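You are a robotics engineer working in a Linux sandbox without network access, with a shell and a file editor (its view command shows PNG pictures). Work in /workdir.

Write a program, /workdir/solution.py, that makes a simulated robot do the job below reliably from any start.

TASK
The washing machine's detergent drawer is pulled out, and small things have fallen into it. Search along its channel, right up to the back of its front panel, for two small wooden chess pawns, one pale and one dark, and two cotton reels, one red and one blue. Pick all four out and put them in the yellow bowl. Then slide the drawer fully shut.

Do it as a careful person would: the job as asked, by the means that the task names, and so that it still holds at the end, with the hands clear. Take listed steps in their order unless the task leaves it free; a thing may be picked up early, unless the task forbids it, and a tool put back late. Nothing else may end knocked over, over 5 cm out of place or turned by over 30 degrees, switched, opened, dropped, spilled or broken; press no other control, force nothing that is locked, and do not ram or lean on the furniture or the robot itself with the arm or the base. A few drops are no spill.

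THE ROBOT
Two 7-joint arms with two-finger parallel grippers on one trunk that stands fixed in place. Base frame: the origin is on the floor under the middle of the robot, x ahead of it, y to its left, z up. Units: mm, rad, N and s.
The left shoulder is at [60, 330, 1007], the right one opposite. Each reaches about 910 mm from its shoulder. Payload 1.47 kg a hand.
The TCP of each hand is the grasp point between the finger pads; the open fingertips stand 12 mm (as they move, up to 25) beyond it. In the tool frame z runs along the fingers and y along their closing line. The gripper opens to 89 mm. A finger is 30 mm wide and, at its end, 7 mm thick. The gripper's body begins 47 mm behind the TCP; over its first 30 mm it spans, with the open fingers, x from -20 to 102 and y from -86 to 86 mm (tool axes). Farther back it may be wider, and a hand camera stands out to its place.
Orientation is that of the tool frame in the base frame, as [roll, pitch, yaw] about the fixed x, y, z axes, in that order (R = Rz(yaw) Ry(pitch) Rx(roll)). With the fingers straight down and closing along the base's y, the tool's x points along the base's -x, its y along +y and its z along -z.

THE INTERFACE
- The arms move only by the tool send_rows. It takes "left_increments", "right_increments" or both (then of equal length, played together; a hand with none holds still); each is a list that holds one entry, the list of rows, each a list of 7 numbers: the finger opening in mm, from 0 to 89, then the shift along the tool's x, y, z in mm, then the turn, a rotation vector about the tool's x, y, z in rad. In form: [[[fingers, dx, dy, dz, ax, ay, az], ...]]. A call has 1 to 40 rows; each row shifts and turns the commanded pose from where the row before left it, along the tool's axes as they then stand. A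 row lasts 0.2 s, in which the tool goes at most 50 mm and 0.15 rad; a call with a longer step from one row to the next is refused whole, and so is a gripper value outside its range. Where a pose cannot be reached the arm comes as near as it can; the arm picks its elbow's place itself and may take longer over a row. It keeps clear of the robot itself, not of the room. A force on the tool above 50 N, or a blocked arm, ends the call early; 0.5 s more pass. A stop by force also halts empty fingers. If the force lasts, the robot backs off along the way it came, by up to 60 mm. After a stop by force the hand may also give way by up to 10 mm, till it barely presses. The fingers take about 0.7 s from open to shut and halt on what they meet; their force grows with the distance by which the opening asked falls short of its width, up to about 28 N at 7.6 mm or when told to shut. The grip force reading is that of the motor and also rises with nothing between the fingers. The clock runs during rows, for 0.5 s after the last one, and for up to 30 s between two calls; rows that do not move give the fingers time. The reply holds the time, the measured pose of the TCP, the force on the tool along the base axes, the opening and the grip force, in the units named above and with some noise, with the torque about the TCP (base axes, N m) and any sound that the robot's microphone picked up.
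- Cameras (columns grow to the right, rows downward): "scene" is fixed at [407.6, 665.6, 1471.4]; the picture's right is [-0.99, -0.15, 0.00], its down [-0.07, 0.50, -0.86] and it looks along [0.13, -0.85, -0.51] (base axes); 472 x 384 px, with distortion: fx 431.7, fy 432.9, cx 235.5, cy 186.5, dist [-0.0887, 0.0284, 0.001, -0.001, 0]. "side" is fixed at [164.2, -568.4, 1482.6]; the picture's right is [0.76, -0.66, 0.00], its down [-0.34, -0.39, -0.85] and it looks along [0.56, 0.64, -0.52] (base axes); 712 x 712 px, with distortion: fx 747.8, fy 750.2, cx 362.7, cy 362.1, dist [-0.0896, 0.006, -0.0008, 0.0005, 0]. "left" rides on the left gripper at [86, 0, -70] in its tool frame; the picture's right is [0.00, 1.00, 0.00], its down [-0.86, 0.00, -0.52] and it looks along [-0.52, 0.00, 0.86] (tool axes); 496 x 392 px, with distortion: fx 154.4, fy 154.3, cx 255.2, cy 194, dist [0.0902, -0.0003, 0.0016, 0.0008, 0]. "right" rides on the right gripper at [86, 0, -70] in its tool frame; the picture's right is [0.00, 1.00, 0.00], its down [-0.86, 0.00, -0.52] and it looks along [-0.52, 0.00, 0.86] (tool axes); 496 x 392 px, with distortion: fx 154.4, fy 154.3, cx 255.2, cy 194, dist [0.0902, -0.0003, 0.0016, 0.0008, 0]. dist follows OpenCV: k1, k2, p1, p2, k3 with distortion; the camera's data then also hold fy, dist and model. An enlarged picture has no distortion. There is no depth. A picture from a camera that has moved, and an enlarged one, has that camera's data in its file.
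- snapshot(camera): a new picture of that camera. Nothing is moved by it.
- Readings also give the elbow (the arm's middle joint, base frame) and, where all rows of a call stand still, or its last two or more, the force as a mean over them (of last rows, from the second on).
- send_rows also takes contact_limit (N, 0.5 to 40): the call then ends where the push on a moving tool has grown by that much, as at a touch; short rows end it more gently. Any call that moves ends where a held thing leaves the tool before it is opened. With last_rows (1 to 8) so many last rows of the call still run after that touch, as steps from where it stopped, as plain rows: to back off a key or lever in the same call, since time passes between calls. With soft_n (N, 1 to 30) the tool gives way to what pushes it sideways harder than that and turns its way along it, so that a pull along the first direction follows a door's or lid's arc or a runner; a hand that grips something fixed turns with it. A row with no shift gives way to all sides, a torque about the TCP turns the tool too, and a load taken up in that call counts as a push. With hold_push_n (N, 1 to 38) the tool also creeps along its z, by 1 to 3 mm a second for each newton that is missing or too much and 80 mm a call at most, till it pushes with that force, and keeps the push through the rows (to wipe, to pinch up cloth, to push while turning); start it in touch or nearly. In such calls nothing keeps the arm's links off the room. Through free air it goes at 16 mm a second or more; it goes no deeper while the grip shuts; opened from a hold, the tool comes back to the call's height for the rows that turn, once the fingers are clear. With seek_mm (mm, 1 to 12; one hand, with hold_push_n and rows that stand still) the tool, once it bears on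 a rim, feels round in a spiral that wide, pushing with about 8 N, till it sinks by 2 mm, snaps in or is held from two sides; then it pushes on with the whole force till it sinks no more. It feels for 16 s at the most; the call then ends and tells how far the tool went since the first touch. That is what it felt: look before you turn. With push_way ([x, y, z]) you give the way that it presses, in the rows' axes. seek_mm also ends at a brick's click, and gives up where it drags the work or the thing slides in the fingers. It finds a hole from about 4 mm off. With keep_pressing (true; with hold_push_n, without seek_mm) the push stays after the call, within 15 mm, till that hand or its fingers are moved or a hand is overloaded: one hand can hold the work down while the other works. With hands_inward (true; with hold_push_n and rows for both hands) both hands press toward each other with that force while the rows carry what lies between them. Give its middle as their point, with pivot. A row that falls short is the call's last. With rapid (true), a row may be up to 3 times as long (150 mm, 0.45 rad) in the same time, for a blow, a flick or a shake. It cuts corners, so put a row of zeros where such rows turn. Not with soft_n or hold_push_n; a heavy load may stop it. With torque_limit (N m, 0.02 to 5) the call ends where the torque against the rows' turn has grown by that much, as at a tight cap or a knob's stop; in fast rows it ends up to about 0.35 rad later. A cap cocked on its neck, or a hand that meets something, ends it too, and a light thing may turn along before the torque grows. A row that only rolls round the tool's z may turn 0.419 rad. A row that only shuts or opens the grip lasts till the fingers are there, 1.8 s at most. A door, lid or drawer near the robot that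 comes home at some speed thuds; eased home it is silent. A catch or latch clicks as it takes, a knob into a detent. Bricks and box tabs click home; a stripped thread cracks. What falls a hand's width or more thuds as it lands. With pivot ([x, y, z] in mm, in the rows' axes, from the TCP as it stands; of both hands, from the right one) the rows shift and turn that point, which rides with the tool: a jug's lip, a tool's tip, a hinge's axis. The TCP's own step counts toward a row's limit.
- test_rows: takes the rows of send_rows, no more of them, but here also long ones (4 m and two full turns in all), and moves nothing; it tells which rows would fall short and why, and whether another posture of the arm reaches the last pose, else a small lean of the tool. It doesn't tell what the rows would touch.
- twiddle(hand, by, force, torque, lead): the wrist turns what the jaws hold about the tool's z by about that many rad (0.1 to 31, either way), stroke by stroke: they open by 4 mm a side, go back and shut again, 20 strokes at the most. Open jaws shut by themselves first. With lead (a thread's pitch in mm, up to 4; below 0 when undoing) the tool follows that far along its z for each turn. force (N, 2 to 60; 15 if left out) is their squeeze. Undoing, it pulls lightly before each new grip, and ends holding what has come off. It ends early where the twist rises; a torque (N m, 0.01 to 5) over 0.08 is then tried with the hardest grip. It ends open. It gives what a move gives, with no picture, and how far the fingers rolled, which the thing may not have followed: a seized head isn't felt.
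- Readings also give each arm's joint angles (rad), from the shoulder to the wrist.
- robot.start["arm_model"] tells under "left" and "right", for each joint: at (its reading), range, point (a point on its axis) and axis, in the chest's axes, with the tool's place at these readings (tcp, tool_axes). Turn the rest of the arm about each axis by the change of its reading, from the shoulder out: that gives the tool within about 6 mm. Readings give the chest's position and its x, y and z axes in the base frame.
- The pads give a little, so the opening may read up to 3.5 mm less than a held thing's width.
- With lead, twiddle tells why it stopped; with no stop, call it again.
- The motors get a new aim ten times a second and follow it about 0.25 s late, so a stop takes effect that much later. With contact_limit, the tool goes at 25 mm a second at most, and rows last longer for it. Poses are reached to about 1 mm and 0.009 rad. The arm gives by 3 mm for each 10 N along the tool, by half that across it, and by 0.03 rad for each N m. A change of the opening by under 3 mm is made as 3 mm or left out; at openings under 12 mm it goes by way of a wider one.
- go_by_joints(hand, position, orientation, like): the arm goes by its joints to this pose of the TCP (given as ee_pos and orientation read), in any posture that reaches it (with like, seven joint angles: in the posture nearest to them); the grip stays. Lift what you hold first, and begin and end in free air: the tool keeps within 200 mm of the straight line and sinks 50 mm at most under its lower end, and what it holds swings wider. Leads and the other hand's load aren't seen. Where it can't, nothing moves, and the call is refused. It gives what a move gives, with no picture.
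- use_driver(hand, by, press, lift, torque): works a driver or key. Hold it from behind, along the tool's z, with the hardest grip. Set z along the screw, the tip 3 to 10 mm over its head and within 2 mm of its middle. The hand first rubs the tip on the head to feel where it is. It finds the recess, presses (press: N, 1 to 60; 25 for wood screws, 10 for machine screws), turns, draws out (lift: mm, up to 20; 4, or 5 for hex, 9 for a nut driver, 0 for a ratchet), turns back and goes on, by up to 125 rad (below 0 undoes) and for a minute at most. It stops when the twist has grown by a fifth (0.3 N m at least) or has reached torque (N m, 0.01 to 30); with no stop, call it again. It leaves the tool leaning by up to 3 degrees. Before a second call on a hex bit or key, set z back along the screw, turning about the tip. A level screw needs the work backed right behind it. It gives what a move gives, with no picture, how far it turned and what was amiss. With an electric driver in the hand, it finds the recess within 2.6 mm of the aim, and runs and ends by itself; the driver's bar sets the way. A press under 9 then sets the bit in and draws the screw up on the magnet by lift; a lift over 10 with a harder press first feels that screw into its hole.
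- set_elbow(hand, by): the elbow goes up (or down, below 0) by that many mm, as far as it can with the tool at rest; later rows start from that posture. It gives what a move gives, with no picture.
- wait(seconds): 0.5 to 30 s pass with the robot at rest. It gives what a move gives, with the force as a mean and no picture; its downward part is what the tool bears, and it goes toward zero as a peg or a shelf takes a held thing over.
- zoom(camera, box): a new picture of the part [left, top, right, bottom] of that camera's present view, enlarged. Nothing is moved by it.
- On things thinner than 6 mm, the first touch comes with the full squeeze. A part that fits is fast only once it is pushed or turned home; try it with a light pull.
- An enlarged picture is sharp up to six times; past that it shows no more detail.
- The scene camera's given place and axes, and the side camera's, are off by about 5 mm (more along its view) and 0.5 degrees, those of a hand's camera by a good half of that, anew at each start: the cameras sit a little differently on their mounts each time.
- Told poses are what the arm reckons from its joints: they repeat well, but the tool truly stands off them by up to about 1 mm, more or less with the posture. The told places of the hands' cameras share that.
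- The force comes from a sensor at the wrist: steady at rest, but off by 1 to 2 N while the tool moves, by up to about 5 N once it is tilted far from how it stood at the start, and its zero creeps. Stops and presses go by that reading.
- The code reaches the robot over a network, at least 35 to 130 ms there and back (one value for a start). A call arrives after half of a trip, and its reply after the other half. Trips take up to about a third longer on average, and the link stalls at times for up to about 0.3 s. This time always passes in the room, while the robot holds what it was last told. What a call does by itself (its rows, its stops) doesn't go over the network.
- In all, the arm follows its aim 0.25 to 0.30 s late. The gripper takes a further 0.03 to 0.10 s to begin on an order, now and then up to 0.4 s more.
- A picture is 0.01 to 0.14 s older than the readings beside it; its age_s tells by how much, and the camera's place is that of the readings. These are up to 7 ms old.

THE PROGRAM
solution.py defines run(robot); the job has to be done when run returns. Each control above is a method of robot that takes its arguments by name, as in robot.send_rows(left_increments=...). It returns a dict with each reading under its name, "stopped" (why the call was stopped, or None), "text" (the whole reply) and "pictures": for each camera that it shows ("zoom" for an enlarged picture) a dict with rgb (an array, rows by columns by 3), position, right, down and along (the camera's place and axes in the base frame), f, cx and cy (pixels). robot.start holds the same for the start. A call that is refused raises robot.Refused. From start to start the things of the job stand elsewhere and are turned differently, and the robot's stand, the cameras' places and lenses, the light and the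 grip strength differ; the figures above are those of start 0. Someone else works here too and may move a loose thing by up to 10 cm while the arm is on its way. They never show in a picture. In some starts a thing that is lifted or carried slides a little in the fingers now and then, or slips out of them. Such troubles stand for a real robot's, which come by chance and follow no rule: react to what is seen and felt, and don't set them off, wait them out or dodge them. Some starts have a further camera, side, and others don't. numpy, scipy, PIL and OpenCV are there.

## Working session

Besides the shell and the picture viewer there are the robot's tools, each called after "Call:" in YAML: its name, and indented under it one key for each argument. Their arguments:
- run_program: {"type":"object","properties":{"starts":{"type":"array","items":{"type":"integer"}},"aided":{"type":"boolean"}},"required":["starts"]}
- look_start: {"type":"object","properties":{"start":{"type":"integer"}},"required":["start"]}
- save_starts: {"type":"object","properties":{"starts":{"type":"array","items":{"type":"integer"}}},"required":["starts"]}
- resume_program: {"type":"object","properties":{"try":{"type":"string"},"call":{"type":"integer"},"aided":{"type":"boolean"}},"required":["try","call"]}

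Start 0 reads:
time: 0.0
left_ee_pos: [346.7, 181.6, 1214.3]
left_orientation: [3.141, 0.0, 3.14]
left_contact_force: [0.0, 0.0, 0.0]
left_ft_torque: [0.0, 0.0, 0.0]
left_finger_gap: 88.7
left_finger_force: 0.0
left_joint angles: [0.644, -0.398, -0.112, 1.703, -0.045, 1.834, -2.613]
left_elbow: [11.1, 373.9, 1297.0]
right_ee_pos: [359.7, -152.5, 1213.8]
right_orientation: [-3.14, -0.002, -3.14]
right_contact_force: [0.0, 0.0, 0.0]
right_ft_torque: [0.0, 0.0, 0.0]
right_finger_gap: 88.7
right_finger_force: 0.0
right_joint angles: [1.237, -0.374, -0.49, 1.632, -0.18, 1.84, -2.416]
right_elbow: [62.0, -399.1, 1297.1]
chest position: [-0.0, 0.0, 1006.9]
chest axes: [[1.0, -0.0005, 0.0], [0.0005, 1.0, 0.0], [0.0, 0.0, 1.0]]
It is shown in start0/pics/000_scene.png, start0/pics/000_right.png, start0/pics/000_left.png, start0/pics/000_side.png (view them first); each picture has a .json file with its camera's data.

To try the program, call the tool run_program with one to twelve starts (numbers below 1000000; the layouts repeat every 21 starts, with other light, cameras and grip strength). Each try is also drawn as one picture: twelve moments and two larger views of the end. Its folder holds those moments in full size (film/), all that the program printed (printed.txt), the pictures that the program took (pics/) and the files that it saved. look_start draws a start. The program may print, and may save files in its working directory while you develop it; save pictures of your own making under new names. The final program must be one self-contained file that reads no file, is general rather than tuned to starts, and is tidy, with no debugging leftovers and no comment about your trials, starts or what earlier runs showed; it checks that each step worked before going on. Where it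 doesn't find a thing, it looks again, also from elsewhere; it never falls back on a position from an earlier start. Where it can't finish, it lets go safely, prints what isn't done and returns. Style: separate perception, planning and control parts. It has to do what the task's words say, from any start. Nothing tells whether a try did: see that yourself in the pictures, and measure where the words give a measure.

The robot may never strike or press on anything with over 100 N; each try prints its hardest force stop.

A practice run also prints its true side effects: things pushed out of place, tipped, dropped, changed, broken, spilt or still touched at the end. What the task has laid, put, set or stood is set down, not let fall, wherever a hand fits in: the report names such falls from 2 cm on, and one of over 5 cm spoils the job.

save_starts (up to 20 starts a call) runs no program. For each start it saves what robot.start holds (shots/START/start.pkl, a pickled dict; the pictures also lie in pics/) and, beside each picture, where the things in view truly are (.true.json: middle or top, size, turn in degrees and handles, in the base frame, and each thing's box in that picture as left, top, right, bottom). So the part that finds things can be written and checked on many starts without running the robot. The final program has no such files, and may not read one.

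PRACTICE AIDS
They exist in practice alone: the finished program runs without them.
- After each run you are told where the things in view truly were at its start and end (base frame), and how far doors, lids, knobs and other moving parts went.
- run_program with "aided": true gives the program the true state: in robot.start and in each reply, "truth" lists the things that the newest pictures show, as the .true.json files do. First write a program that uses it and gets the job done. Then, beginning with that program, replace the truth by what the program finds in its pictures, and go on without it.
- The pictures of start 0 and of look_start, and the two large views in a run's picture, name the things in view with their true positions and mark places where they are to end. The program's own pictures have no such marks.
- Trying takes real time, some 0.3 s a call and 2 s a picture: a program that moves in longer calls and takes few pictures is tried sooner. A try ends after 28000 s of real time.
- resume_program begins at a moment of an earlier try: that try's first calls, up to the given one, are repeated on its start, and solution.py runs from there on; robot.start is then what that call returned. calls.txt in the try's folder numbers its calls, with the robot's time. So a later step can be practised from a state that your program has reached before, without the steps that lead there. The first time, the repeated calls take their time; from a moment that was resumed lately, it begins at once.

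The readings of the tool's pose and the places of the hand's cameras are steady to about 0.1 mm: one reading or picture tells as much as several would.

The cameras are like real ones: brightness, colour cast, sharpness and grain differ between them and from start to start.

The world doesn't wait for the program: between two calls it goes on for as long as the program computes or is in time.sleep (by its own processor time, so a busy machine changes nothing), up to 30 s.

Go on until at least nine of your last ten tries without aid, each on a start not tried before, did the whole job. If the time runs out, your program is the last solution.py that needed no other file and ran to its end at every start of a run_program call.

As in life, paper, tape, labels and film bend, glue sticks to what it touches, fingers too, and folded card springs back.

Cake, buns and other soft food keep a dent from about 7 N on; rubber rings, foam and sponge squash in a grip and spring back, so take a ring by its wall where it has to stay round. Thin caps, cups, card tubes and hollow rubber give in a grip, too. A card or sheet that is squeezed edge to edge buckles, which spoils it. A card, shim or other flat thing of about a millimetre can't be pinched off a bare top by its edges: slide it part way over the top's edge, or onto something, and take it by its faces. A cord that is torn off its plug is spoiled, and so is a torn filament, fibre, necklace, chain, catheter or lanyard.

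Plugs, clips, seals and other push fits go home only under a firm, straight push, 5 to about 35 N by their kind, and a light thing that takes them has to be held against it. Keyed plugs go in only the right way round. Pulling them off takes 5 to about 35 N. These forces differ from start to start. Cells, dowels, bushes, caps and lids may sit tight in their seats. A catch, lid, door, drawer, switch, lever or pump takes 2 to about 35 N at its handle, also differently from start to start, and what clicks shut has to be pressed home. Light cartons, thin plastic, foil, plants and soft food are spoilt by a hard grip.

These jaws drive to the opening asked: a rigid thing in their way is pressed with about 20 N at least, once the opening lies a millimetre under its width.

```bash
cd /workdir; ls -laR . | head -50; cat start0/pics/*.json; nproc; python3 -c "import cv2, scipy, numpy; print(cv2.__version__, scipy.__version__, numpy.__version__)"; python3 --version; pip list 2>/dev/null
```

```text
.:
total 16
drwxr-xr-x  4 agent agent 4096 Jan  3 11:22 .
drwxr-xr-x 22 root  root  4096 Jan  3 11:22 ..
drwxr-xr-x  2 agent agent 4096 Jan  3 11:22 pics
drwxr-xr-x  3 agent agent 4096 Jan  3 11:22 start0

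./pics:
total 8
drwxr-xr-x 2 agent agent 4096 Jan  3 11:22 .
drwxr-xr-x 4 agent agent 4096 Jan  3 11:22 ..

./start0:
total 12
drwxr-xr-x 3 agent agent 4096 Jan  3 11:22 .
drwxr-xr-x 4 agent agent 4096 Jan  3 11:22 ..
drwxr-xr-x 2 agent agent 4096 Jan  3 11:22 pics

./start0/pics:
total 1400
drwxr-xr-x 2 agent agent   4096 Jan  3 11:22 .
drwxr-xr-x 3 agent agent   4096 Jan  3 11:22 ..
-rw-r--r-- 1 agent agent    272 Jan  1  1970 000_left.json
-rw-r--r-- 1 agent agent 255044 Jan  1  1970 000_left.png
-rw-r--r-- 1 agent agent    273 Jan  1  1970 000_right.json
-rw-r--r-- 1 agent agent 258130 Jan  1  1970 000_right.png
-rw-r--r-- 1 agent agent    274 Jan  1  1970 000_scene.json
-rw-r--r-- 1 agent agent 220818 Jan  1  1970 000_scene.png
-rw-r--r-- 1 agent agent    275 Jan  1  1970 000_side.json
-rw-r--r-- 1 agent agent 666063 Jan  1  1970 000_side.png
{"position": [260.7, 182.7, 1284.6], "right": [0.0005, 1.0, -0.0013], "down": [0.8557, 0.0002, 0.5175], "along": [0.5175, -0.0013, -0.8557], "f": 154.4, "cx": 255.2, "cy": 194.0, "fy": 154.3, "dist": [0.0902, -0.0003, 0.0016, 0.0008, 0], "model": "radial", "age_s": 0.117}{"position": [273.9, -151.5, 1283.7], "right": [-0.0018, 1.0, -0.0028], "down": [0.8562, 0.003, 0.5167], "along": [0.5167, -0.0015, -0.8562], "f": 154.4, "cx": 255.2, "cy": 194.0, "fy": 154.3, "dist": [0.0902, -0.0003, 0.0016, 0.0008, 0], "model": "radial", "age_s": 0.119}{"position": [407.6, 665.6, 1471.4], "right": [-0.9893, -0.1461, 0.0], "down": [-0.0741, 0.5019, -0.8618], "along": [0.1259, -0.8525, -0.5073], "f": 431.7, "cx": 235.5, "cy": 186.5, "fy": 432.9, "dist": [-0.0887, 0.0284, 0.001, -0.001, 0], "model": "radial", "age_s": 0.115}{"position": [164.2, -568.4, 1482.6], "right": [0.7551, -0.6556, 0.0], "down": [-0.3414, -0.3932, -0.8537], "along": [0.5597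, 0.6447, -0.5207], "f": 747.8, "cx": 362.7, "cy": 362.1, "fy": 750.2, "dist": [-0.0896, 0.006, -0.0008, 0.0005, 0], "model": "radial", "age_s": 0.129}2
4.12.0 1.16.1 2.3.5
Python 3.13.15
```

View /workdir/start0/pics/000_scene.png

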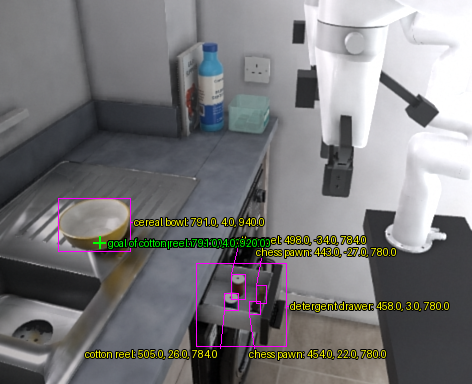

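View /workdir/start0/pics/000_right.png

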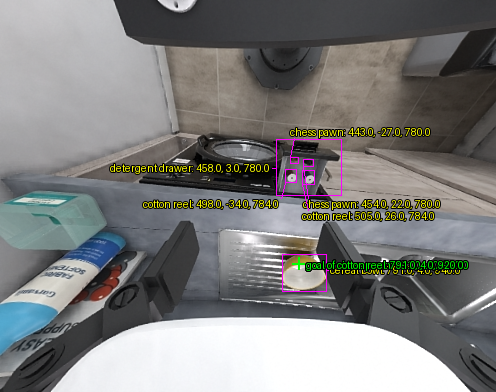

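View /workdir/start0/pics/000_left.png

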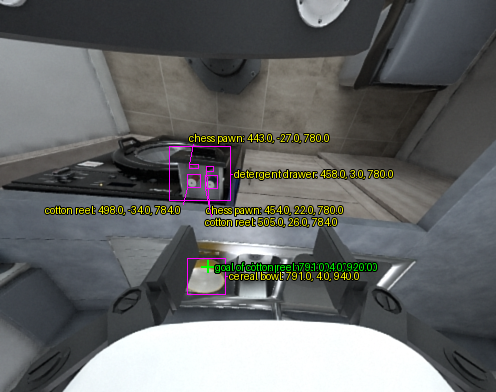

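View /workdir/start0/pics/000_side.png

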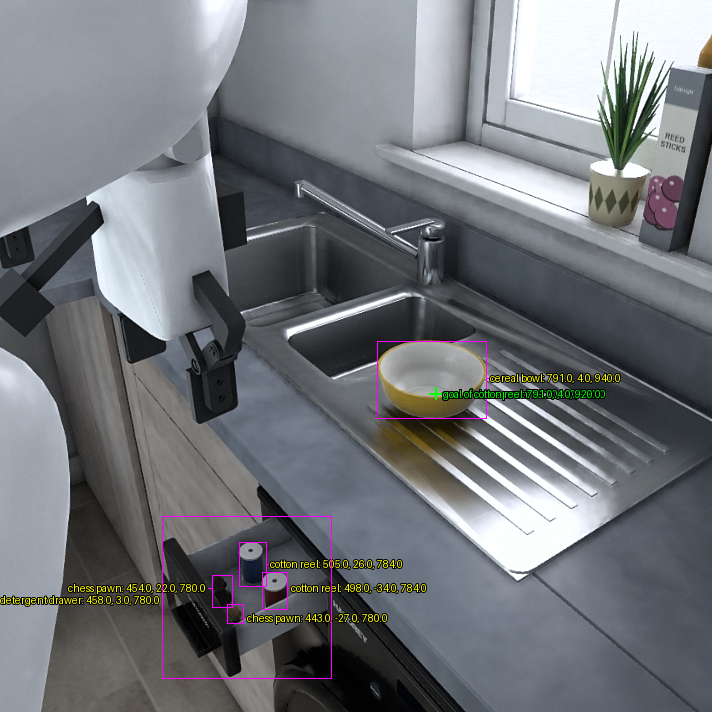

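Call:
save_starts:
  starts: [0,1,2,3,4,5,6,7,8,9,10,11,12,13,14,15,16,17,18,19]

```text
shots/0: start.pkl, pics/000_scene.true.json, pics/000_right.true.json, pics/000_left.true.json, pics/000_side.true.json
shots/1: start.pkl, pics/000_scene.true.json, pics/000_right.true.json, pics/000_left.true.json, pics/000_side.true.json
shots/2: start.pkl, pics/000_scene.true.json, pics/000_right.true.json, pics/000_left.true.json, pics/000_side.true.json
shots/3: start.pkl, pics/000_scene.true.json, pics/000_right.true.json, pics/000_left.true.json, pics/000_side.true.json
shots/4: start.pkl, pics/000_scene.true.json, pics/000_right.true.json, pics/000_left.true.json, pics/000_side.true.json
shots/5: start.pkl, pics/000_scene.true.json, pics/000_right.true.json, pics/000_left.true.json, pics/000_side.true.json
shots/6: start.pkl, pics/000_scene.true.json, pics/000_right.true.json, pics/000_left.true.json, pics/000_side.true.json
shots/7: start.pkl, pics/000_scene.true.json, pics/000_right.true.json, pics/000_left.true.json, pics/000_side.true.json
shots/8: start.pkl, pics/000_scene.true.json, pics/000_right.true.json, pics/000_left.true.json, pics/000_side.true.json
shots/9: start.pkl, pics/000_scene.true.json, pics/000_right.true.json, pics/000_left.true.json, pics/000_side.true.json
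shots/10: start.pkl, pics/000_scene.true.json, pics/000_right.true.json, pics/000_left.true.json, pics/000_side.true.json
shots/11: start.pkl, pics/000_scene.true.json, pics/000_right.true.json, pics/000_left.true.json, pics/000_side.true.json
shots/12: start.pkl, pics/000_scene.true.json, pics/000_right.true.json, pics/000_left.true.json, pics/000_side.true.json
shots/13: start.pkl, pics/000_scene.true.json, pics/000_right.true.json, pics/000_left.true.json, pics/000_side.true.json
shots/14: start.pkl, pics/000_scene.true.json, pics/000_right.true.json, pics/000_left.true.json, pics/000_side.true.json
shots/15: start.pkl, pics/000_scene.true.json, pics/000_right.true.json, pics/000_left.true.json, pics/000_side.true.json
shots/16: start.pkl, pics/000_scene.true.json, pics/000_right.true.json, pics/000_left.true.json, pics/000_side.true.json
shots/17: start.pkl, pics/000_scene.true.json, pics/000_right.true.json, pics/000_left.true.json, pics/000_side.true.json
shots/18: start.pkl, pics/000_scene.true.json, pics/000_right.true.json, pics/000_left.true.json, pics/000_side.true.json
shots/19: start.pkl, pics/000_scene.true.json, pics/000_right.true.json, pics/000_left.true.json, pics/000_side.true.json
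```

```bash
cd /workdir; ls shots/0 shots/0/pics; cat shots/0/pics/000_side.true.json; echo; python3 -c "
import pickle
d=pickle.load(open('shots/0/start.pkl','rb'))
for k,v in d.items():
    if k=='pictures':
        for c,p in v.items(): print(c,{a:(b if a!='rgb' else b.shape) for a,b in p.items()})
    else: print(k,repr(v))
"
```

```text
shots/0:
pics
start.pkl

shots/0/pics:
000_left.json
000_left.png
000_left.true.json
000_right.json
000_right.png
000_right.true.json
000_scene.json
000_scene.png
000_scene.true.json
000_side.json
000_side.png
000_side.true.json
{"time_s": 0.0, "things": [{"name": "chess pawn", "centre": [443.0, -27.0, 780.0], "size": [26.0, 26.0, 40.0], "yaw": -121.0, "tilt": 0, "foot_top_z": [760.0, 800.0], "box": [227, 604, 243, 623]}, {"name": "cereal bowl", "centre": [791.0, 4.0, 940.0], "size": [144.0, 140.0, 59.0], "yaw": -159.0, "tilt": 0, "foot_top_z": [910.0, 969.0], "box": [377, 341, 486, 418]}, {"name": "chess pawn", "centre": [454.0, 22.0, 780.0], "size": [26.0, 26.0, 40.0], "yaw": -178.0, "tilt": 0, "foot_top_z": [760.0, 800.0], "box": [212, 575, 232, 607]}, {"name": "cotton reel", "centre": [498.0, -34.0, 784.0], "size": [30.0, 30.0, 48.0], "yaw": -96.0, "tilt": 0, "foot_top_z": [760.0, 808.0], "box": [262, 572, 287, 609]}, {"name": "cotton reel", "centre": [505.0, 26.0, 784.0], "size": [30.0, 30.0, 48.0], "yaw": -96.0, "tilt": 0, "foot_top_z": [760.0, 808.0], "box": [239, 542, 266, 586]}, {"name": "detergent drawer", "centre": [458.0, 3.0, 780.0], "handles": [[398.0, 9.0, 756.0]], "moves": "slides", "axis": [-0.99, 0.11, 0.0], "now": 130.0, "shut_open": [0.0, 130.0], "box": [162, 516, 331, 678]}]}
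stopped None
text 'time: 0.0\nleft_ee_pos: [346.7, 181.6, 1214.3]\nleft_orientation: [3.141, 0.0, 3.14]\nleft_contact_force: [0.0, 0.0, 0.0]\nleft_ft_torque: [0.0, 0.0, 0.0]\nleft_finger_gap: 88.7\nleft_finger_force: 0.0\nleft_joint angles: [0.644, -0.398, -0.112, 1.703, -0.045, 1.834, -2.613]\nleft_elbow: [11.1, 373.9, 1297.0]\nright_ee_pos: [359.7, -152.5, 1213.8]\nright_orientation: [-3.14, -0.002, -3.14]\nright_contact_force: [0.0, 0.0, 0.0]\nright_ft_torque: [0.0, 0.0, 0.0]\nright_finger_gap: 88.7\nright_finger_force: 0.0\nright_joint angles: [1.237, -0.374, -0.49, 1.632, -0.18, 1.84, -2.416]\nright_elbow: [62.0, -399.1, 1297.1]\nchest position: [-0.0, 0.0, 1006.9]\nchest axes: [[1.0, -0.0005, 0.0], [0.0005, 1.0, 0.0], [0.0, 0.0, 1.0]]'
time 0.0
left_ee_pos [346.7, 181.6, 1214.3]
left_orientation [3.141, 0.0, 3.14]
left_contact_force [0.0, 0.0, 0.0]
left_ft_torque [0.0, 0.0, 0.0]
left_finger_gap 88.7
left_finger_force 0.0
left_joint angles [0.644, -0.398, -0.112, 1.703, -0.045, 1.834, -2.613]
left_elbow [11.1, 373.9, 1297.0]
right_ee_pos [359.7, -152.5, 1213.8]
right_orientation [-3.14, -0.002, -3.14]
right_contact_force [0.0, 0.0, 0.0]
right_ft_torque [0.0, 0.0, 0.0]
right_finger_gap 88.7
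right_finger_force 0.0
right_joint angles [1.237, -0.374, -0.49, 1.632, -0.18, 1.84, -2.416]
right_elbow [62.0, -399.1, 1297.1]
chest position [-0.0, 0.0, 1006.9]
chest axes [[1.0, -0.0005, 0.0], [0.0005, 1.0, 0.0], [0.0, 0.0, 1.0]]
scene {'position': array([ 407.6,  665.6, 1471.4]), 'right': array([-0.9893, -0.1461,  0.    ]), 'down': array([-0.0741,  0.5019, -0.8618]), 'along': array([ 0.1259, -0.8525, -0.5073]), 'f': 431.7, 'cx': 235.5, 'cy': 186.5, 'fy': 432.9, 'dist': array([-0.0887,  0.0284,  0.001 , -0.001 ,  0.    ]), 'model': 'radial', 'age_s': 0.115, 'rgb': (384, 472, 3)}
right {'position': array([ 273.9, -151.5, 1283.7]), 'right': array([-0.0018,  1.    , -0.0028]), 'down': array([0.8562, 0.003 , 0.5167]), 'along': array([ 0.5167, -0.0015, -0.8562]), 'f': 154.4, 'cx': 255.2, 'cy': 194.0, 'fy': 154.3, 'dist': array([ 0.0902, -0.0003,  0.0016,  0.0008,  0.    ]), 'model': 'radial', 'age_s': 0.119, 'rgb': (392, 496, 3)}
left {'position': array([ 260.7,  182.7, 1284.6]), 'right': array([ 5.0e-04,  1.0e+00, -1.3e-03]), 'down': array([8.557e-01, 2.000e-04, 5.175e-01]), 'along': array([ 0.5175, -0.0013, -0.8557]), 'f': 154.4, 'cx': 255.2, 'cy': 194.0, 'fy': 154.3, 'dist': array([ 0.0902, -0.0003,  0.0016,  0.0008,  0.    ]), 'model': 'radial', 'age_s': 0.117, 'rgb': (392, 496, 3)}
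side {'position': array([ 164.2, -568.4, 1482.6]), 'right': array([ 0.7551, -0.6556,  0.    ]), 'down': array([-0.3414, -0.3932, -0.8537]), 'along': array([ 0.5597,  0.6447, -0.5207]), 'f': 747.8, 'cx': 362.7, 'cy': 362.1, 'fy': 750.2, 'dist': array([-0.0896,  0.006 , -0.0008,  0.0005,  0.    ]), 'model': 'radial', 'age_s': 0.129, 'rgb': (712, 712, 3)}
arm_model {'left': {'at': [0.6442, -0.39759, -0.11205, 1.70309, -0.04485, 1.83364, -2.61328], 'range': [[-3.05433, 3.05433], [-2.02458, 2.05949], [-3.05433, 3.05433], [-0.05236, 3.15905], [-3.05433, 3.05433], [-1.65806, 3.10669], [-3.05433, 3.05433]], 'point': [[60.0, 330.0, 0.0], [60.0, 330.0, 0.0], [-30.7, 398.1, 270.1], [11.3, 373.9, 290.3], [281.2, 220.1, 454.1], [281.2, 220.1, 454.1], [346.8, 181.8, 357.1]], 'axis': [[0.0, 0.0, -1.0], [0.6006, 0.7996, 0.0], [0.3096, -0.2325, -0.922], [0.5144, 0.8565, -0.0433], [-0.8336, 0.4875, -0.2598], [0.5048, 0.8632, -0.0001], [0.0002, 0.0, 1.0]], 'slides': [False, False, False, False, False, False, False], 'tcp': [346.7, 181.8, 207.3], 'tool_axes': [[-1.0, 0.0009, 0.0002], [0.0009, 1.0, 0.0], [-0.0002, 0.0, -1.0]]}, 'right': {'at': [1.23761, -0.37402, -0.49114, 1.63223, -0.18029, 1.8401, -2.41571], 'range': [[-3.05433, 3.05433], [-2.02458, 2.05949], [-3.05433, 3.05433], [-0.05236, 3.15905], [-3.05433, 3.05433], [-1.65806, 3.10669], [-3.05433, 3.05433]], 'point': [[60.0, -330.0, 0.0], [60.0, -330.0, 0.0], [25.0, -431.2, 272.7], [62.5, -398.5, 289.7], [303.3, -202.6, 453.8], [303.3, -202.6, 453.8], [360.0, -152.2, 356.6]], 'axis': [[0.0, 0.0, 1.0], [-0.945, 0.3271, 0.0], [-0.1195, -0.3452, 0.9309], [-0.6897, 0.7033, 0.1723], [0.7202, 0.6415, 0.2644], [-0.665, 0.7468, -0.0006], [-0.0009, -0.0016, -1.0]], 'slides': [False, False, False, False, False, False, False], 'tcp': [359.8, -152.4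, 206.8], 'tool_axes': [[-1.0, -0.0016, 0.0009], [-0.0016, 1.0, -0.0016], [-0.0009, -0.0016, -1.0]]}}
```

```bash
cd /workdir; cat > summ.py <<'E'
import pickle,json,glob,numpy as np
for s in range(21):
    try: d=pickle.load(open(f'shots/{s}/start.pkl','rb'))
    except: continue
    T={}
    for f in glob.glob(f'shots/{s}/pics/*.true.json'):
        for t in json.load(open(f))['things']:
            T[(t['name'],tuple(t['centre']))]=t
    print('==',s,list(d['pictures']),d['left_ee_pos'],d['right_ee_pos'],d['chest position'],d['pictures']['scene']['position'],d['pictures']['left']['f'],d['pictures']['left']['rgb'].shape)
    for k in sorted(T):
        t=T[k]; print('   ',{a:b for a,b in t.items() if a!='box'})
E
python3 summ.py
```

```text
== 0 ['scene', 'right', 'left', 'side'] [346.7, 181.6, 1214.3] [359.7, -152.5, 1213.8] [-0.0, 0.0, 1006.9] [ 407.6  665.6 1471.4] 154.4 (392, 496, 3)
    {'name': 'cereal bowl', 'centre': [791.0, 4.0, 940.0], 'size': [144.0, 140.0, 59.0], 'yaw': -159.0, 'tilt': 0, 'foot_top_z': [910.0, 969.0]}
    {'name': 'chess pawn', 'centre': [443.0, -27.0, 780.0], 'size': [26.0, 26.0, 40.0], 'yaw': -121.0, 'tilt': 0, 'foot_top_z': [760.0, 800.0]}
    {'name': 'chess pawn', 'centre': [454.0, 22.0, 780.0], 'size': [26.0, 26.0, 40.0], 'yaw': -178.0, 'tilt': 0, 'foot_top_z': [760.0, 800.0]}
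    {'name': 'cotton reel', 'centre': [498.0, -34.0, 784.0], 'size': [30.0, 30.0, 48.0], 'yaw': -96.0, 'tilt': 0, 'foot_top_z': [760.0, 808.0]}
    {'name': 'cotton reel', 'centre': [505.0, 26.0, 784.0], 'size': [30.0, 30.0, 48.0], 'yaw': -96.0, 'tilt': 0, 'foot_top_z': [760.0, 808.0]}
    {'name': 'detergent drawer', 'centre': [458.0, 3.0, 780.0], 'handles': [[398.0, 9.0, 756.0]], 'moves': 'slides', 'axis': [-0.99, 0.11, 0.0], 'now': 130.0, 'shut_open': [0.0, 130.0]}
== 1 ['scene', 'right', 'left', 'side'] [318.1, 228.2, 1271.7] [316.5, -49.6, 1272.7] [-0.2, -0.1, 1007.0] [ 443.8  728.7 1639.3] 154.4 (392, 496, 3)
    {'name': 'cereal bowl', 'centre': [855.0, 100.0, 940.0], 'size': [144.0, 140.0, 59.0], 'yaw': 142.0, 'tilt': 0, 'foot_top_z': [910.0, 969.0]}
    {'name': 'chess pawn', 'centre': [335.0, 185.0, 780.0], 'size': [26.0, 26.0, 40.0], 'yaw': 112.0, 'tilt': 0, 'foot_top_z': [760.0, 800.0]}
    {'name': 'chess pawn', 'centre': [336.0, 112.0, 780.0], 'size': [26.0, 26.0, 40.0], 'yaw': -91.0, 'tilt': 0, 'foot_top_z': [760.0, 800.0]}
    {'name': 'cotton reel', 'centre': [378.0, 106.0, 784.0], 'size': [30.0, 30.0, 48.0], 'yaw': -91.0, 'tilt': 0, 'foot_top_z': [760.0, 808.0]}
    {'name': 'cotton reel', 'centre': [379.0, 166.0, 784.0], 'size': [30.0, 30.0, 48.0], 'yaw': -91.0, 'tilt': 0, 'foot_top_z': [760.0, 808.0]}
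    {'name': 'detergent drawer', 'centre': [335.0, 139.0, 780.0], 'handles': [[275.0, 140.0, 756.0]], 'moves': 'slides', 'axis': [-1.0, 0.01, 0.0], 'now': 130.0, 'shut_open': [0.0, 130.0]}
== 2 ['scene', 'right', 'left', 'side'] [335.2, 202.7, 1265.2] [304.1, -99.8, 1251.8] [-0.1, 0.0, 1006.8] [ 322.5  573.1 1654.4] 154.4 (392, 496, 3)
    {'name': 'cereal bowl', 'centre': [760.0, 58.0, 940.0], 'size': [144.0, 140.0, 59.0], 'yaw': -12.0, 'tilt': 0, 'foot_top_z': [910.0, 969.0]}
    {'name': 'chess pawn', 'centre': [382.0, 77.0, 780.0], 'size': [26.0, 26.0, 40.0], 'yaw': -89.0, 'tilt': 0, 'foot_top_z': [760.0, 800.0]}
    {'name': 'chess pawn', 'centre': [383.0, 27.0, 780.0], 'size': [26.0, 26.0, 40.0], 'yaw': -89.0, 'tilt': 0, 'foot_top_z': [760.0, 800.0]}
    {'name': 'cotton reel', 'centre': [425.0, 83.0, 784.0], 'size': [30.0, 30.0, 48.0], 'yaw': -89.0, 'tilt': 0, 'foot_top_z': [760.0, 808.0]}
    {'name': 'cotton reel', 'centre': [426.0, 23.0, 784.0], 'size': [30.0, 30.0, 48.0], 'yaw': -89.0, 'tilt': 0, 'foot_top_z': [760.0, 808.0]}
    {'name': 'detergent drawer', 'centre': [381.0, 55.0, 780.0], 'handles': [[322.0, 53.0, 756.0]], 'moves': 'slides', 'axis': [-1.0, -0.02, 0.0], 'now': 130.0, 'shut_open': [0.0, 130.0]}
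== 3 ['scene', 'right', 'left', 'side'] [306.2, 244.6, 1241.7] [458.4, -62.3, 1202.8] [-0.0, -0.1, 1007.1] [ -26.8  437.1 1669.6] 154.4 (392, 496, 3)
    {'name': 'cereal bowl', 'centre': [569.0, -51.0, 940.0], 'size': [144.0, 140.0, 59.0], 'yaw': 136.0, 'tilt': 0, 'foot_top_z': [910.0, 969.0]}
    {'name': 'chess pawn', 'centre': [246.0, 150.0, 780.0], 'size': [26.0, 26.0, 40.0], 'yaw': -27.0, 'tilt': 0, 'foot_top_z': [760.0, 800.0]}
    {'name': 'chess pawn', 'centre': [256.0, 81.0, 780.0], 'size': [26.0, 26.0, 40.0], 'yaw': -92.0, 'tilt': 0, 'foot_top_z': [760.0, 800.0]}
    {'name': 'cotton reel', 'centre': [299.0, 74.0, 784.0], 'size': [30.0, 30.0, 48.0], 'yaw': -92.0, 'tilt': 0, 'foot_top_z': [760.0, 808.0]}
    {'name': 'cotton reel', 'centre': [312.0, 140.0, 784.0], 'size': [30.0, 30.0, 48.0], 'yaw': 172.0, 'tilt': 0, 'foot_top_z': [760.0, 808.0]}
    {'name': 'detergent drawer', 'centre': [256.0, 108.0, 780.0], 'handles': [[197.0, 110.0, 756.0]], 'moves': 'slides', 'axis': [-1.0, 0.04, 0.0], 'now': 130.0, 'shut_open': [0.0, 130.0]}
== 4 ['scene', 'right', 'left', 'side'] [283.5, 271.2, 1287.8] [391.6, -11.2, 1160.6] [0.3, 0.3, 1007.1] [ 161.7  765.5 1450.1] 154.4 (392, 496, 3)
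    {'name': 'cereal bowl', 'centre': [584.0, 105.0, 940.0], 'size': [144.0, 140.0, 59.0], 'yaw': -86.0, 'tilt': 0, 'foot_top_z': [910.0, 969.0]}
    {'name': 'chess pawn', 'centre': [339.0, 154.0, 780.0], 'size': [26.0, 26.0, 40.0], 'yaw': -85.0, 'tilt': 0, 'foot_top_z': [760.0, 800.0]}
    {'name': 'chess pawn', 'centre': [343.0, 104.0, 780.0], 'size': [26.0, 26.0, 40.0], 'yaw': -85.0, 'tilt': 0, 'foot_top_z': [760.0, 800.0]}
    {'name': 'cotton reel', 'centre': [381.0, 163.0, 784.0], 'size': [30.0, 30.0, 48.0], 'yaw': -85.0, 'tilt': 0, 'foot_top_z': [760.0, 808.0]}
    {'name': 'cotton reel', 'centre': [386.0, 103.0, 784.0], 'size': [30.0, 30.0, 48.0], 'yaw': -85.0, 'tilt': 0, 'foot_top_z': [760.0, 808.0]}
    {'name': 'detergent drawer', 'centre': [339.0, 131.0, 780.0], 'handles': [[280.0, 126.0, 756.0]], 'moves': 'slides', 'axis': [-1.0, -0.08, 0.0], 'now': 130.0, 'shut_open': [0.0, 130.0]}
    {'name': 'washing machine delay button', 'centre': [435.0, -52.0, 752.0], 'handles': [[433.0, -52.0, 752.0]], 'moves': 'slides', 'axis': [1.0, 0.08, 0.0], 'now': -0.0, 'shut_open': [0.0, 2.0]}
    {'name': 'washing machine speed button', 'centre': [440.0, -116.0, 752.0], 'handles': [[438.0, -117.0, 752.0]], 'moves': 'slides', 'axis': [1.0, 0.08, 0.0], 'now': -0.0, 'shut_open': [0.0, 2.0]}
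    {'name': 'washing machine start button', 'centre': [445.0, -181.0, 752.0], 'handles': [[444.0, -181.0, 752.0]], 'moves': 'slides', 'axis': [1.0, 0.08, 0.0], 'now': -0.0, 'shut_open': [0.0, 2.0]}
== 5 ['scene', 'right', 'left', 'side'] [306.9, 243.8, 1218.7] [320.0, -15.0, 1228.9] [0.1, -0.0, 1007.1] [ 322.5 -363.7 1662.8] 154.4 (392, 496, 3)
    {'name': 'cereal bowl', 'centre': [628.0, 161.0, 940.0], 'size': [144.0, 140.0, 59.0], 'yaw': -92.0, 'tilt': 0, 'foot_top_z': [910.0, 969.0]}
    {'name': 'chess pawn', 'centre': [351.0, 128.0, 780.0], 'size': [26.0, 26.0, 40.0], 'yaw': -88.0, 'tilt': 0, 'foot_top_z': [760.0, 800.0]}
    {'name': 'chess pawn', 'centre': [352.0, 78.0, 780.0], 'size': [26.0, 26.0, 40.0], 'yaw': -88.0, 'tilt': 0, 'foot_top_z': [760.0, 800.0]}
    {'name': 'cotton reel', 'centre': [394.0, 135.0, 784.0], 'size': [30.0, 30.0, 48.0], 'yaw': -88.0, 'tilt': 0, 'foot_top_z': [760.0, 808.0]}
    {'name': 'cotton reel', 'centre': [395.0, 75.0, 784.0], 'size': [30.0, 30.0, 48.0], 'yaw': -88.0, 'tilt': 0, 'foot_top_z': [760.0, 808.0]}
    {'name': 'detergent drawer', 'centre': [350.0, 106.0, 780.0], 'handles': [[290.0, 104.0, 756.0]], 'moves': 'slides', 'axis': [-1.0, -0.03, 0.0], 'now': 130.0, 'shut_open': [0.0, 130.0]}
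== 6 ['scene', 'right', 'left', 'side'] [300.0, 113.7, 1280.0] [355.1, -165.0, 1259.4] [0.1, -0.0, 1006.8] [ 382.6  550.3 1665. ] 154.4 (392, 496, 3)
    {'name': 'cereal bowl', 'centre': [791.0, -77.0, 940.0], 'size': [144.0, 140.0, 59.0], 'yaw': 178.0, 'tilt': 0, 'foot_top_z': [910.0, 969.0]}
    {'name': 'chess pawn', 'centre': [326.0, -36.0, 780.0], 'size': [26.0, 26.0, 40.0], 'yaw': -93.0, 'tilt': 0, 'foot_top_z': [760.0, 800.0]}
    {'name': 'chess pawn', 'centre': [329.0, 14.0, 780.0], 'size': [26.0, 26.0, 40.0], 'yaw': -93.0, 'tilt': 0, 'foot_top_z': [760.0, 800.0]}
    {'name': 'cotton reel', 'centre': [369.0, -43.0, 784.0], 'size': [30.0, 30.0, 48.0], 'yaw': -93.0, 'tilt': 0, 'foot_top_z': [760.0, 808.0]}
    {'name': 'cotton reel', 'centre': [372.0, 17.0, 784.0], 'size': [30.0, 30.0, 48.0], 'yaw': -93.0, 'tilt': 0, 'foot_top_z': [760.0, 808.0]}
    {'name': 'detergent drawer', 'centre': [327.0, -8.0, 780.0], 'handles': [[267.0, -6.0, 756.0]], 'moves': 'slides', 'axis': [-1.0, 0.05, 0.0], 'now': 130.0, 'shut_open': [0.0, 130.0]}
== 7 ['scene', 'right', 'left', 'side'] [294.8, 257.9, 1204.7] [320.2, 6.5, 1217.8] [-0.0, 0.0, 1006.9] [ 246.5  590.9 1692.4] 154.4 (392, 496, 3)
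    {'name': 'cereal bowl', 'centre': [677.0, 18.0, 940.0], 'size': [144.0, 140.0, 59.0], 'yaw': 125.0, 'tilt': 0, 'foot_top_z': [910.0, 969.0]}
    {'name': 'chess pawn', 'centre': [291.0, 201.0, 780.0], 'size': [26.0, 26.0, 40.0], 'yaw': -85.0, 'tilt': 0, 'foot_top_z': [760.0, 800.0]}
    {'name': 'chess pawn', 'centre': [295.0, 151.0, 780.0], 'size': [26.0, 26.0, 40.0], 'yaw': -85.0, 'tilt': 0, 'foot_top_z': [760.0, 800.0]}
    {'name': 'cotton reel', 'centre': [333.0, 210.0, 784.0], 'size': [30.0, 30.0, 48.0], 'yaw': -85.0, 'tilt': 0, 'foot_top_z': [760.0, 808.0]}
    {'name': 'cotton reel', 'centre': [338.0, 150.0, 784.0], 'size': [30.0, 30.0, 48.0], 'yaw': -85.0, 'tilt': 0, 'foot_top_z': [760.0, 808.0]}
    {'name': 'detergent drawer', 'centre': [291.0, 179.0, 780.0], 'handles': [[232.0, 173.0, 756.0]], 'moves': 'slides', 'axis': [-1.0, -0.09, 0.0], 'now': 130.0, 'shut_open': [0.0, 130.0]}
== 8 ['scene', 'right', 'left', 'side'] [348.4, 178.0, 1200.0] [374.3, -114.7, 1220.0] [-0.0, -0.1, 1007.0] [ 377.4 -450.5 1708.2] 154.4 (392, 496, 3)
    {'name': 'cereal bowl', 'centre': [829.0, 23.0, 940.0], 'size': [144.0, 140.0, 59.0], 'yaw': -167.0, 'tilt': 0, 'foot_top_z': [910.0, 969.0]}
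    {'name': 'chess pawn', 'centre': [410.0, -41.0, 780.0], 'size': [26.0, 26.0, 40.0], 'yaw': 26.0, 'tilt': 0, 'foot_top_z': [760.0, 800.0]}
    {'name': 'chess pawn', 'centre': [420.0, 52.0, 780.0], 'size': [26.0, 26.0, 40.0], 'yaw': 163.0, 'tilt': 0, 'foot_top_z': [760.0, 800.0]}
    {'name': 'cotton reel', 'centre': [468.0, -28.0, 784.0], 'size': [30.0, 30.0, 48.0], 'yaw': -94.0, 'tilt': 0, 'foot_top_z': [760.0, 808.0]}
    {'name': 'cotton reel', 'centre': [472.0, 32.0, 784.0], 'size': [30.0, 30.0, 48.0], 'yaw': -94.0, 'tilt': 0, 'foot_top_z': [760.0, 808.0]}
    {'name': 'detergent drawer', 'centre': [426.0, 7.0, 780.0], 'handles': [[366.0, 11.0, 756.0]], 'moves': 'slides', 'axis': [-1.0, 0.06, 0.0], 'now': 130.0, 'shut_open': [0.0, 130.0]}
== 9 ['scene', 'right', 'left', 'side'] [338.1, 198.1, 1274.2] [307.0, -91.9, 1260.1] [0.0, -0.1, 1007.0] [ 135.4  656.6 1494.2] 154.4 (392, 496, 3)
    {'name': 'cereal bowl', 'centre': [681.0, 5.0, 940.0], 'size': [144.0, 140.0, 59.0], 'yaw': -121.0, 'tilt': 0, 'foot_top_z': [910.0, 969.0]}
    {'name': 'chess pawn', 'centre': [311.0, 29.0, 780.0], 'size': [26.0, 26.0, 40.0], 'yaw': -96.0, 'tilt': 0, 'foot_top_z': [760.0, 800.0]}
    {'name': 'chess pawn', 'centre': [316.0, 78.0, 780.0], 'size': [26.0, 26.0, 40.0], 'yaw': -96.0, 'tilt': 0, 'foot_top_z': [760.0, 800.0]}
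    {'name': 'cotton reel', 'centre': [353.0, 19.0, 784.0], 'size': [30.0, 30.0, 48.0], 'yaw': -96.0, 'tilt': 0, 'foot_top_z': [760.0, 808.0]}
    {'name': 'cotton reel', 'centre': [360.0, 79.0, 784.0], 'size': [30.0, 30.0, 48.0], 'yaw': -96.0, 'tilt': 0, 'foot_top_z': [760.0, 808.0]}
    {'name': 'detergent drawer', 'centre': [313.0, 56.0, 780.0], 'handles': [[253.0, 62.0, 756.0]], 'moves': 'slides', 'axis': [-0.99, 0.11, 0.0], 'now': 130.0, 'shut_open': [0.0, 130.0]}
== 10 ['scene', 'right', 'left', 'side'] [332.5, 207.0, 1225.1] [368.4, -135.0, 1229.9] [0.1, -0.0, 1007.0] [ 818.4 -380.3 1692.6] 154.4 (392, 496, 3)
    {'name': 'cereal bowl', 'centre': [789.0, 73.0, 940.0], 'size': [144.0, 140.0, 59.0], 'yaw': -166.0, 'tilt': 0, 'foot_top_z': [910.0, 969.0]}
    {'name': 'chess pawn', 'centre': [401.0, 45.0, 780.0], 'size': [26.0, 26.0, 40.0], 'yaw': 94.0, 'tilt': 0, 'foot_top_z': [760.0, 800.0]}
    {'name': 'chess pawn', 'centre': [451.0, 9.0, 780.0], 'size': [26.0, 26.0, 40.0], 'yaw': -48.0, 'tilt': 0, 'foot_top_z': [760.0, 800.0]}
    {'name': 'cotton reel', 'centre': [447.0, 79.0, 784.0], 'size': [30.0, 30.0, 48.0], 'yaw': -48.0, 'tilt': 0, 'foot_top_z': [760.0, 808.0]}
    {'name': 'cotton reel', 'centre': [487.0, 34.0, 784.0], 'size': [30.0, 30.0, 48.0], 'yaw': -48.0, 'tilt': 0, 'foot_top_z': [760.0, 808.0]}
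    {'name': 'detergent drawer', 'centre': [432.0, 29.0, 780.0], 'handles': [[388.0, -11.0, 756.0]], 'moves': 'slides', 'axis': [-0.75, -0.66, 0.0], 'now': 130.0, 'shut_open': [0.0, 130.0]}
== 11 ['scene', 'right', 'left', 'side'] [313.6, 65.1, 1237.1] [313.5, -234.9, 1201.5] [-0.0, -0.1, 1006.9] [ 367.8  456.4 1610.9] 154.4 (392, 496, 3)
    {'name': 'cereal bowl', 'centre': [657.0, -94.0, 940.0], 'size': [144.0, 140.0, 59.0], 'yaw': -69.0, 'tilt': 0, 'foot_top_z': [910.0, 969.0]}
    {'name': 'chess pawn', 'centre': [354.0, -110.0, 780.0], 'size': [26.0, 26.0, 40.0], 'yaw': -16.0, 'tilt': 0, 'foot_top_z': [760.0, 800.0]}
    {'name': 'chess pawn', 'centre': [370.0, -40.0, 780.0], 'size': [26.0, 26.0, 40.0], 'yaw': -93.0, 'tilt': 0, 'foot_top_z': [760.0, 800.0]}
    {'name': 'cotton reel', 'centre': [413.0, -38.0, 784.0], 'size': [30.0, 30.0, 48.0], 'yaw': -93.0, 'tilt': 0, 'foot_top_z': [760.0, 808.0]}
    {'name': 'cotton reel', 'centre': [423.0, -89.0, 784.0], 'size': [30.0, 30.0, 48.0], 'yaw': 17.0, 'tilt': 0, 'foot_top_z': [760.0, 808.0]}
    {'name': 'detergent drawer', 'centre': [367.0, -63.0, 780.0], 'handles': [[308.0, -60.0, 756.0]], 'moves': 'slides', 'axis': [-1.0, 0.05, 0.0], 'now': 130.0, 'shut_open': [0.0, 130.0]}
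== 12 ['scene', 'right', 'left', 'side'] [313.2, 234.6, 1197.1] [389.1, -46.8, 1207.5] [0.1, -0.1, 1007.0] [ 397.4  702.5 1523.6] 154.4 (392, 496, 3)
    {'name': 'cereal bowl', 'centre': [584.0, 2.0, 940.0], 'size': [144.0, 140.0, 59.0], 'yaw': 60.0, 'tilt': 0, 'foot_top_z': [910.0, 969.0]}
    {'name': 'chess pawn', 'centre': [307.0, 82.0, 780.0], 'size': [26.0, 26.0, 40.0], 'yaw': -106.0, 'tilt': 0, 'foot_top_z': [760.0, 800.0]}
    {'name': 'chess pawn', 'centre': [318.0, 134.0, 780.0], 'size': [26.0, 26.0, 40.0], 'yaw': -93.0, 'tilt': 0, 'foot_top_z': [760.0, 800.0]}
    {'name': 'cotton reel', 'centre': [358.0, 77.0, 784.0], 'size': [30.0, 30.0, 48.0], 'yaw': -93.0, 'tilt': 0, 'foot_top_z': [760.0, 808.0]}
    {'name': 'cotton reel', 'centre': [361.0, 137.0, 784.0], 'size': [30.0, 30.0, 48.0], 'yaw': -93.0, 'tilt': 0, 'foot_top_z': [760.0, 808.0]}
    {'name': 'detergent drawer', 'centre': [316.0, 111.0, 780.0], 'handles': [[256.0, 114.0, 756.0]], 'moves': 'slides', 'axis': [-1.0, 0.06, 0.0], 'now': 130.0, 'shut_open': [0.0, 130.0]}
== 13 ['scene', 'right', 'left', 'side'] [384.0, 73.3, 1222.8] [343.2, -189.6, 1253.7] [0.1, -0.2, 1007.1] [ 302.7  504.8 1556.6] 154.4 (392, 496, 3)
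    {'name': 'cereal bowl', 'centre': [618.0, -175.0, 940.0], 'size': [144.0, 140.0, 59.0], 'yaw': -124.0, 'tilt': 0, 'foot_top_z': [910.0, 969.0]}
    {'name': 'chess pawn', 'centre': [333.0, -70.0, 780.0], 'size': [26.0, 26.0, 40.0], 'yaw': -86.0, 'tilt': 0, 'foot_top_z': [760.0, 800.0]}
    {'name': 'chess pawn', 'centre': [341.0, -1.0, 780.0], 'size': [26.0, 26.0, 40.0], 'yaw': 13.0, 'tilt': 0, 'foot_top_z': [760.0, 800.0]}
    {'name': 'cotton reel', 'centre': [376.0, -72.0, 784.0], 'size': [30.0, 30.0, 48.0], 'yaw': -86.0, 'tilt': 0, 'foot_top_z': [760.0, 808.0]}
    {'name': 'cotton reel', 'centre': [388.0, -17.0, 784.0], 'size': [30.0, 30.0, 48.0], 'yaw': -68.0, 'tilt': 0, 'foot_top_z': [760.0, 808.0]}
    {'name': 'detergent drawer', 'centre': [330.0, -43.0, 780.0], 'handles': [[270.0, -47.0, 756.0]], 'moves': 'slides', 'axis': [-1.0, -0.07, 0.0], 'now': 130.0, 'shut_open': [0.0, 130.0]}
== 14 ['scene', 'right', 'left', 'side'] [347.5, 181.0, 1198.4] [371.5, -124.8, 1198.9] [0.1, -0.1, 1007.1] [ 414.2  542.1 1664.8] 154.4 (392, 496, 3)
    {'name': 'cereal bowl', 'centre': [615.0, -105.0, 940.0], 'size': [144.0, 140.0, 59.0], 'yaw': 15.0, 'tilt': 0, 'foot_top_z': [910.0, 969.0]}
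    {'name': 'chess pawn', 'centre': [281.0, 17.0, 780.0], 'size': [26.0, 26.0, 40.0], 'yaw': 72.0, 'tilt': 0, 'foot_top_z': [760.0, 800.0]}
    {'name': 'chess pawn', 'centre': [294.0, 104.0, 780.0], 'size': [26.0, 26.0, 40.0], 'yaw': 59.0, 'tilt': 0, 'foot_top_z': [760.0, 800.0]}
    {'name': 'cotton reel', 'centre': [337.0, 32.0, 784.0], 'size': [30.0, 30.0, 48.0], 'yaw': -91.0, 'tilt': 0, 'foot_top_z': [760.0, 808.0]}
    {'name': 'cotton reel', 'centre': [338.0, 92.0, 784.0], 'size': [30.0, 30.0, 48.0], 'yaw': -91.0, 'tilt': 0, 'foot_top_z': [760.0, 808.0]}
    {'name': 'detergent drawer', 'centre': [294.0, 65.0, 780.0], 'handles': [[234.0, 66.0, 756.0]], 'moves': 'slides', 'axis': [-1.0, 0.02, 0.0], 'now': 130.0, 'shut_open': [0.0, 130.0]}
    {'name': 'washing machine delay button', 'centre': [370.0, -127.0, 752.0], 'handles': [[368.0, -127.0, 752.0]], 'moves': 'slides', 'axis': [1.0, -0.02, 0.0], 'now': -0.0, 'shut_open': [0.0, 2.0]}
== 15 ['scene', 'right', 'left', 'side'] [290.4, 263.3, 1283.1] [320.7, -6.4, 1252.0] [0.0, 0.1, 1006.9] [ 132.8  804.3 1492.7] 154.4 (392, 496, 3)
    {'name': 'cereal bowl', 'centre': [875.0, 200.0, 940.0], 'size': [144.0, 140.0, 59.0], 'yaw': -49.0, 'tilt': 0, 'foot_top_z': [910.0, 969.0]}
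    {'name': 'chess pawn', 'centre': [328.0, 139.0, 780.0], 'size': [26.0, 26.0, 40.0], 'yaw': 161.0, 'tilt': 0, 'foot_top_z': [760.0, 800.0]}
    {'name': 'chess pawn', 'centre': [337.0, 191.0, 780.0], 'size': [26.0, 26.0, 40.0], 'yaw': -90.0, 'tilt': 0, 'foot_top_z': [760.0, 800.0]}
    {'name': 'cotton reel', 'centre': [380.0, 136.0, 784.0], 'size': [30.0, 30.0, 48.0], 'yaw': -90.0, 'tilt': 0, 'foot_top_z': [760.0, 808.0]}
    {'name': 'cotton reel', 'centre': [380.0, 196.0, 784.0], 'size': [30.0, 30.0, 48.0], 'yaw': -90.0, 'tilt': 0, 'foot_top_z': [760.0, 808.0]}
    {'name': 'detergent drawer', 'centre': [335.0, 168.0, 780.0], 'handles': [[276.0, 168.0, 756.0]], 'moves': 'slides', 'axis': [-1.0, -0.01, 0.0], 'now': 130.0, 'shut_open': [0.0, 130.0]}
== 16 ['scene', 'right', 'left', 'side'] [309.3, 239.6, 1219.8] [320.2, -26.0, 1160.1] [-0.2, 0.0, 1007.0] [ 225.9  711.5 1625.2] 154.4 (392, 496, 3)
    {'name': 'cereal bowl', 'centre': [856.0, 76.0, 940.0], 'size': [144.0, 140.0, 59.0], 'yaw': -173.0, 'tilt': 0, 'foot_top_z': [910.0, 969.0]}
    {'name': 'chess pawn', 'centre': [339.0, 166.0, 780.0], 'size': [26.0, 26.0, 40.0], 'yaw': -84.0, 'tilt': 0, 'foot_top_z': [760.0, 800.0]}
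    {'name': 'chess pawn', 'centre': [345.0, 116.0, 780.0], 'size': [26.0, 26.0, 40.0], 'yaw': -84.0, 'tilt': 0, 'foot_top_z': [760.0, 800.0]}
    {'name': 'cotton reel', 'centre': [381.0, 175.0, 784.0], 'size': [30.0, 30.0, 48.0], 'yaw': -84.0, 'tilt': 0, 'foot_top_z': [760.0, 808.0]}
    {'name': 'cotton reel', 'centre': [388.0, 116.0, 784.0], 'size': [30.0, 30.0, 48.0], 'yaw': -84.0, 'tilt': 0, 'foot_top_z': [760.0, 808.0]}
    {'name': 'detergent drawer', 'centre': [341.0, 143.0, 780.0], 'handles': [[281.0, 136.0, 756.0]], 'moves': 'slides', 'axis': [-0.99, -0.11, 0.0], 'now': 130.0, 'shut_open': [0.0, 130.0]}
    {'name': 'washing machine delay button', 'centre': [441.0, -37.0, 752.0], 'handles': [[439.0, -38.0, 752.0]], 'moves': 'slides', 'axis': [0.99, 0.11, 0.0], 'now': -0.0, 'shut_open': [0.0, 2.0]}
    {'name': 'washing machine speed button', 'centre': [448.0, -102.0, 752.0], 'handles': [[446.0, -102.0, 752.0]], 'moves': 'slides', 'axis': [0.99, 0.11, 0.0], 'now': -0.0, 'shut_open': [0.0, 2.0]}
== 17 ['scene', 'right', 'left', 'side'] [354.6, 166.8, 1205.2] [370.8, -128.4, 1182.7] [0.0, 0.0, 1007.2] [ 241.3 -528.  1709.3] 154.4 (392, 496, 3)
    {'name': 'cereal bowl', 'centre': [780.0, 58.0, 940.0], 'size': [144.0, 140.0, 59.0], 'yaw': -145.0, 'tilt': 0, 'foot_top_z': [910.0, 969.0]}
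    {'name': 'chess pawn', 'centre': [255.0, 24.0, 780.0], 'size': [26.0, 26.0, 40.0], 'yaw': -87.0, 'tilt': 0, 'foot_top_z': [760.0, 800.0]}
    {'name': 'chess pawn', 'centre': [258.0, -26.0, 780.0], 'size': [26.0, 26.0, 40.0], 'yaw': -87.0, 'tilt': 0, 'foot_top_z': [760.0, 800.0]}
    {'name': 'cotton reel', 'centre': [297.0, 32.0, 784.0], 'size': [30.0, 30.0, 48.0], 'yaw': -87.0, 'tilt': 0, 'foot_top_z': [760.0, 808.0]}
    {'name': 'cotton reel', 'centre': [301.0, -28.0, 784.0], 'size': [30.0, 30.0, 48.0], 'yaw': -87.0, 'tilt': 0, 'foot_top_z': [760.0, 808.0]}
    {'name': 'detergent drawer', 'centre': [255.0, 1.0, 780.0], 'handles': [[195.0, -2.0, 756.0]], 'moves': 'slides', 'axis': [-1.0, -0.06, 0.0], 'now': 130.0, 'shut_open': [0.0, 130.0]}
    {'name': 'washing machine delay button', 'centre': [346.0, -184.0, 752.0], 'handles': [[344.0, -184.0, 752.0]], 'moves': 'slides', 'axis': [1.0, 0.06, 0.0], 'now': -0.0, 'shut_open': [0.0, 2.0]}
    {'name': 'washing machine speed button', 'centre': [350.0, -249.0, 752.0], 'handles': [[348.0, -249.0, 752.0]], 'moves': 'slides', 'axis': [1.0, 0.06, 0.0], 'now': -0.0, 'shut_open': [0.0, 2.0]}
== 18 ['scene', 'right', 'left', 'side'] [306.4, 94.7, 1274.2] [284.7, -147.2, 1278.4] [-0.1, -0.2, 1007.1] [ 317.8 -564.5 1627.5] 154.4 (392, 496, 3)
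    {'name': 'cereal bowl', 'centre': [702.0, -82.0, 940.0], 'size': [144.0, 140.0, 59.0], 'yaw': -126.0, 'tilt': 0, 'foot_top_z': [910.0, 969.0]}
    {'name': 'chess pawn', 'centre': [395.0, -50.0, 780.0], 'size': [26.0, 26.0, 40.0], 'yaw': -92.0, 'tilt': 0, 'foot_top_z': [760.0, 800.0]}
    {'name': 'chess pawn', 'centre': [396.0, 0.0, 780.0], 'size': [26.0, 26.0, 40.0], 'yaw': -92.0, 'tilt': 0, 'foot_top_z': [760.0, 800.0]}
    {'name': 'cotton reel', 'centre': [440.0, 4.0, 784.0], 'size': [30.0, 30.0, 48.0], 'yaw': -92.0, 'tilt': 0, 'foot_top_z': [760.0, 808.0]}
    {'name': 'cotton reel', 'centre': [445.0, -72.0, 784.0], 'size': [30.0, 30.0, 48.0], 'yaw': 142.0, 'tilt': 0, 'foot_top_z': [760.0, 808.0]}
    {'name': 'detergent drawer', 'centre': [395.0, -23.0, 780.0], 'handles': [[335.0, -21.0, 756.0]], 'moves': 'slides', 'axis': [-1.0, 0.03, 0.0], 'now': 130.0, 'shut_open': [0.0, 130.0]}
== 19 ['scene', 'right', 'left', 'side'] [294.0, 127.2, 1277.9] [352.7, -169.6, 1259.2] [0.1, -0.1, 1007.0] [ 298.1  638.6 1503.6] 154.4 (392, 496, 3)
    {'name': 'cereal bowl', 'centre': [642.0, -129.0, 940.0], 'size': [144.0, 140.0, 59.0], 'yaw': -57.0, 'tilt': 0, 'foot_top_z': [910.0, 969.0]}
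    {'name': 'chess pawn', 'centre': [275.0, 57.0, 780.0], 'size': [26.0, 26.0, 40.0], 'yaw': 56.0, 'tilt': 0, 'foot_top_z': [760.0, 800.0]}
    {'name': 'chess pawn', 'centre': [291.0, -13.0, 780.0], 'size': [26.0, 26.0, 40.0], 'yaw': -86.0, 'tilt': 0, 'foot_top_z': [760.0, 800.0]}
    {'name': 'cotton reel', 'centre': [330.0, 45.0, 784.0], 'size': [30.0, 30.0, 48.0], 'yaw': -86.0, 'tilt': 0, 'foot_top_z': [760.0, 808.0]}
    {'name': 'cotton reel', 'centre': [335.0, -15.0, 784.0], 'size': [30.0, 30.0, 48.0], 'yaw': -86.0, 'tilt': 0, 'foot_top_z': [760.0, 808.0]}
    {'name': 'detergent drawer', 'centre': [288.0, 14.0, 780.0], 'handles': [[228.0, 9.0, 756.0]], 'moves': 'slides', 'axis': [-1.0, -0.08, 0.0], 'now': 130.0, 'shut_open': [0.0, 130.0]}
```

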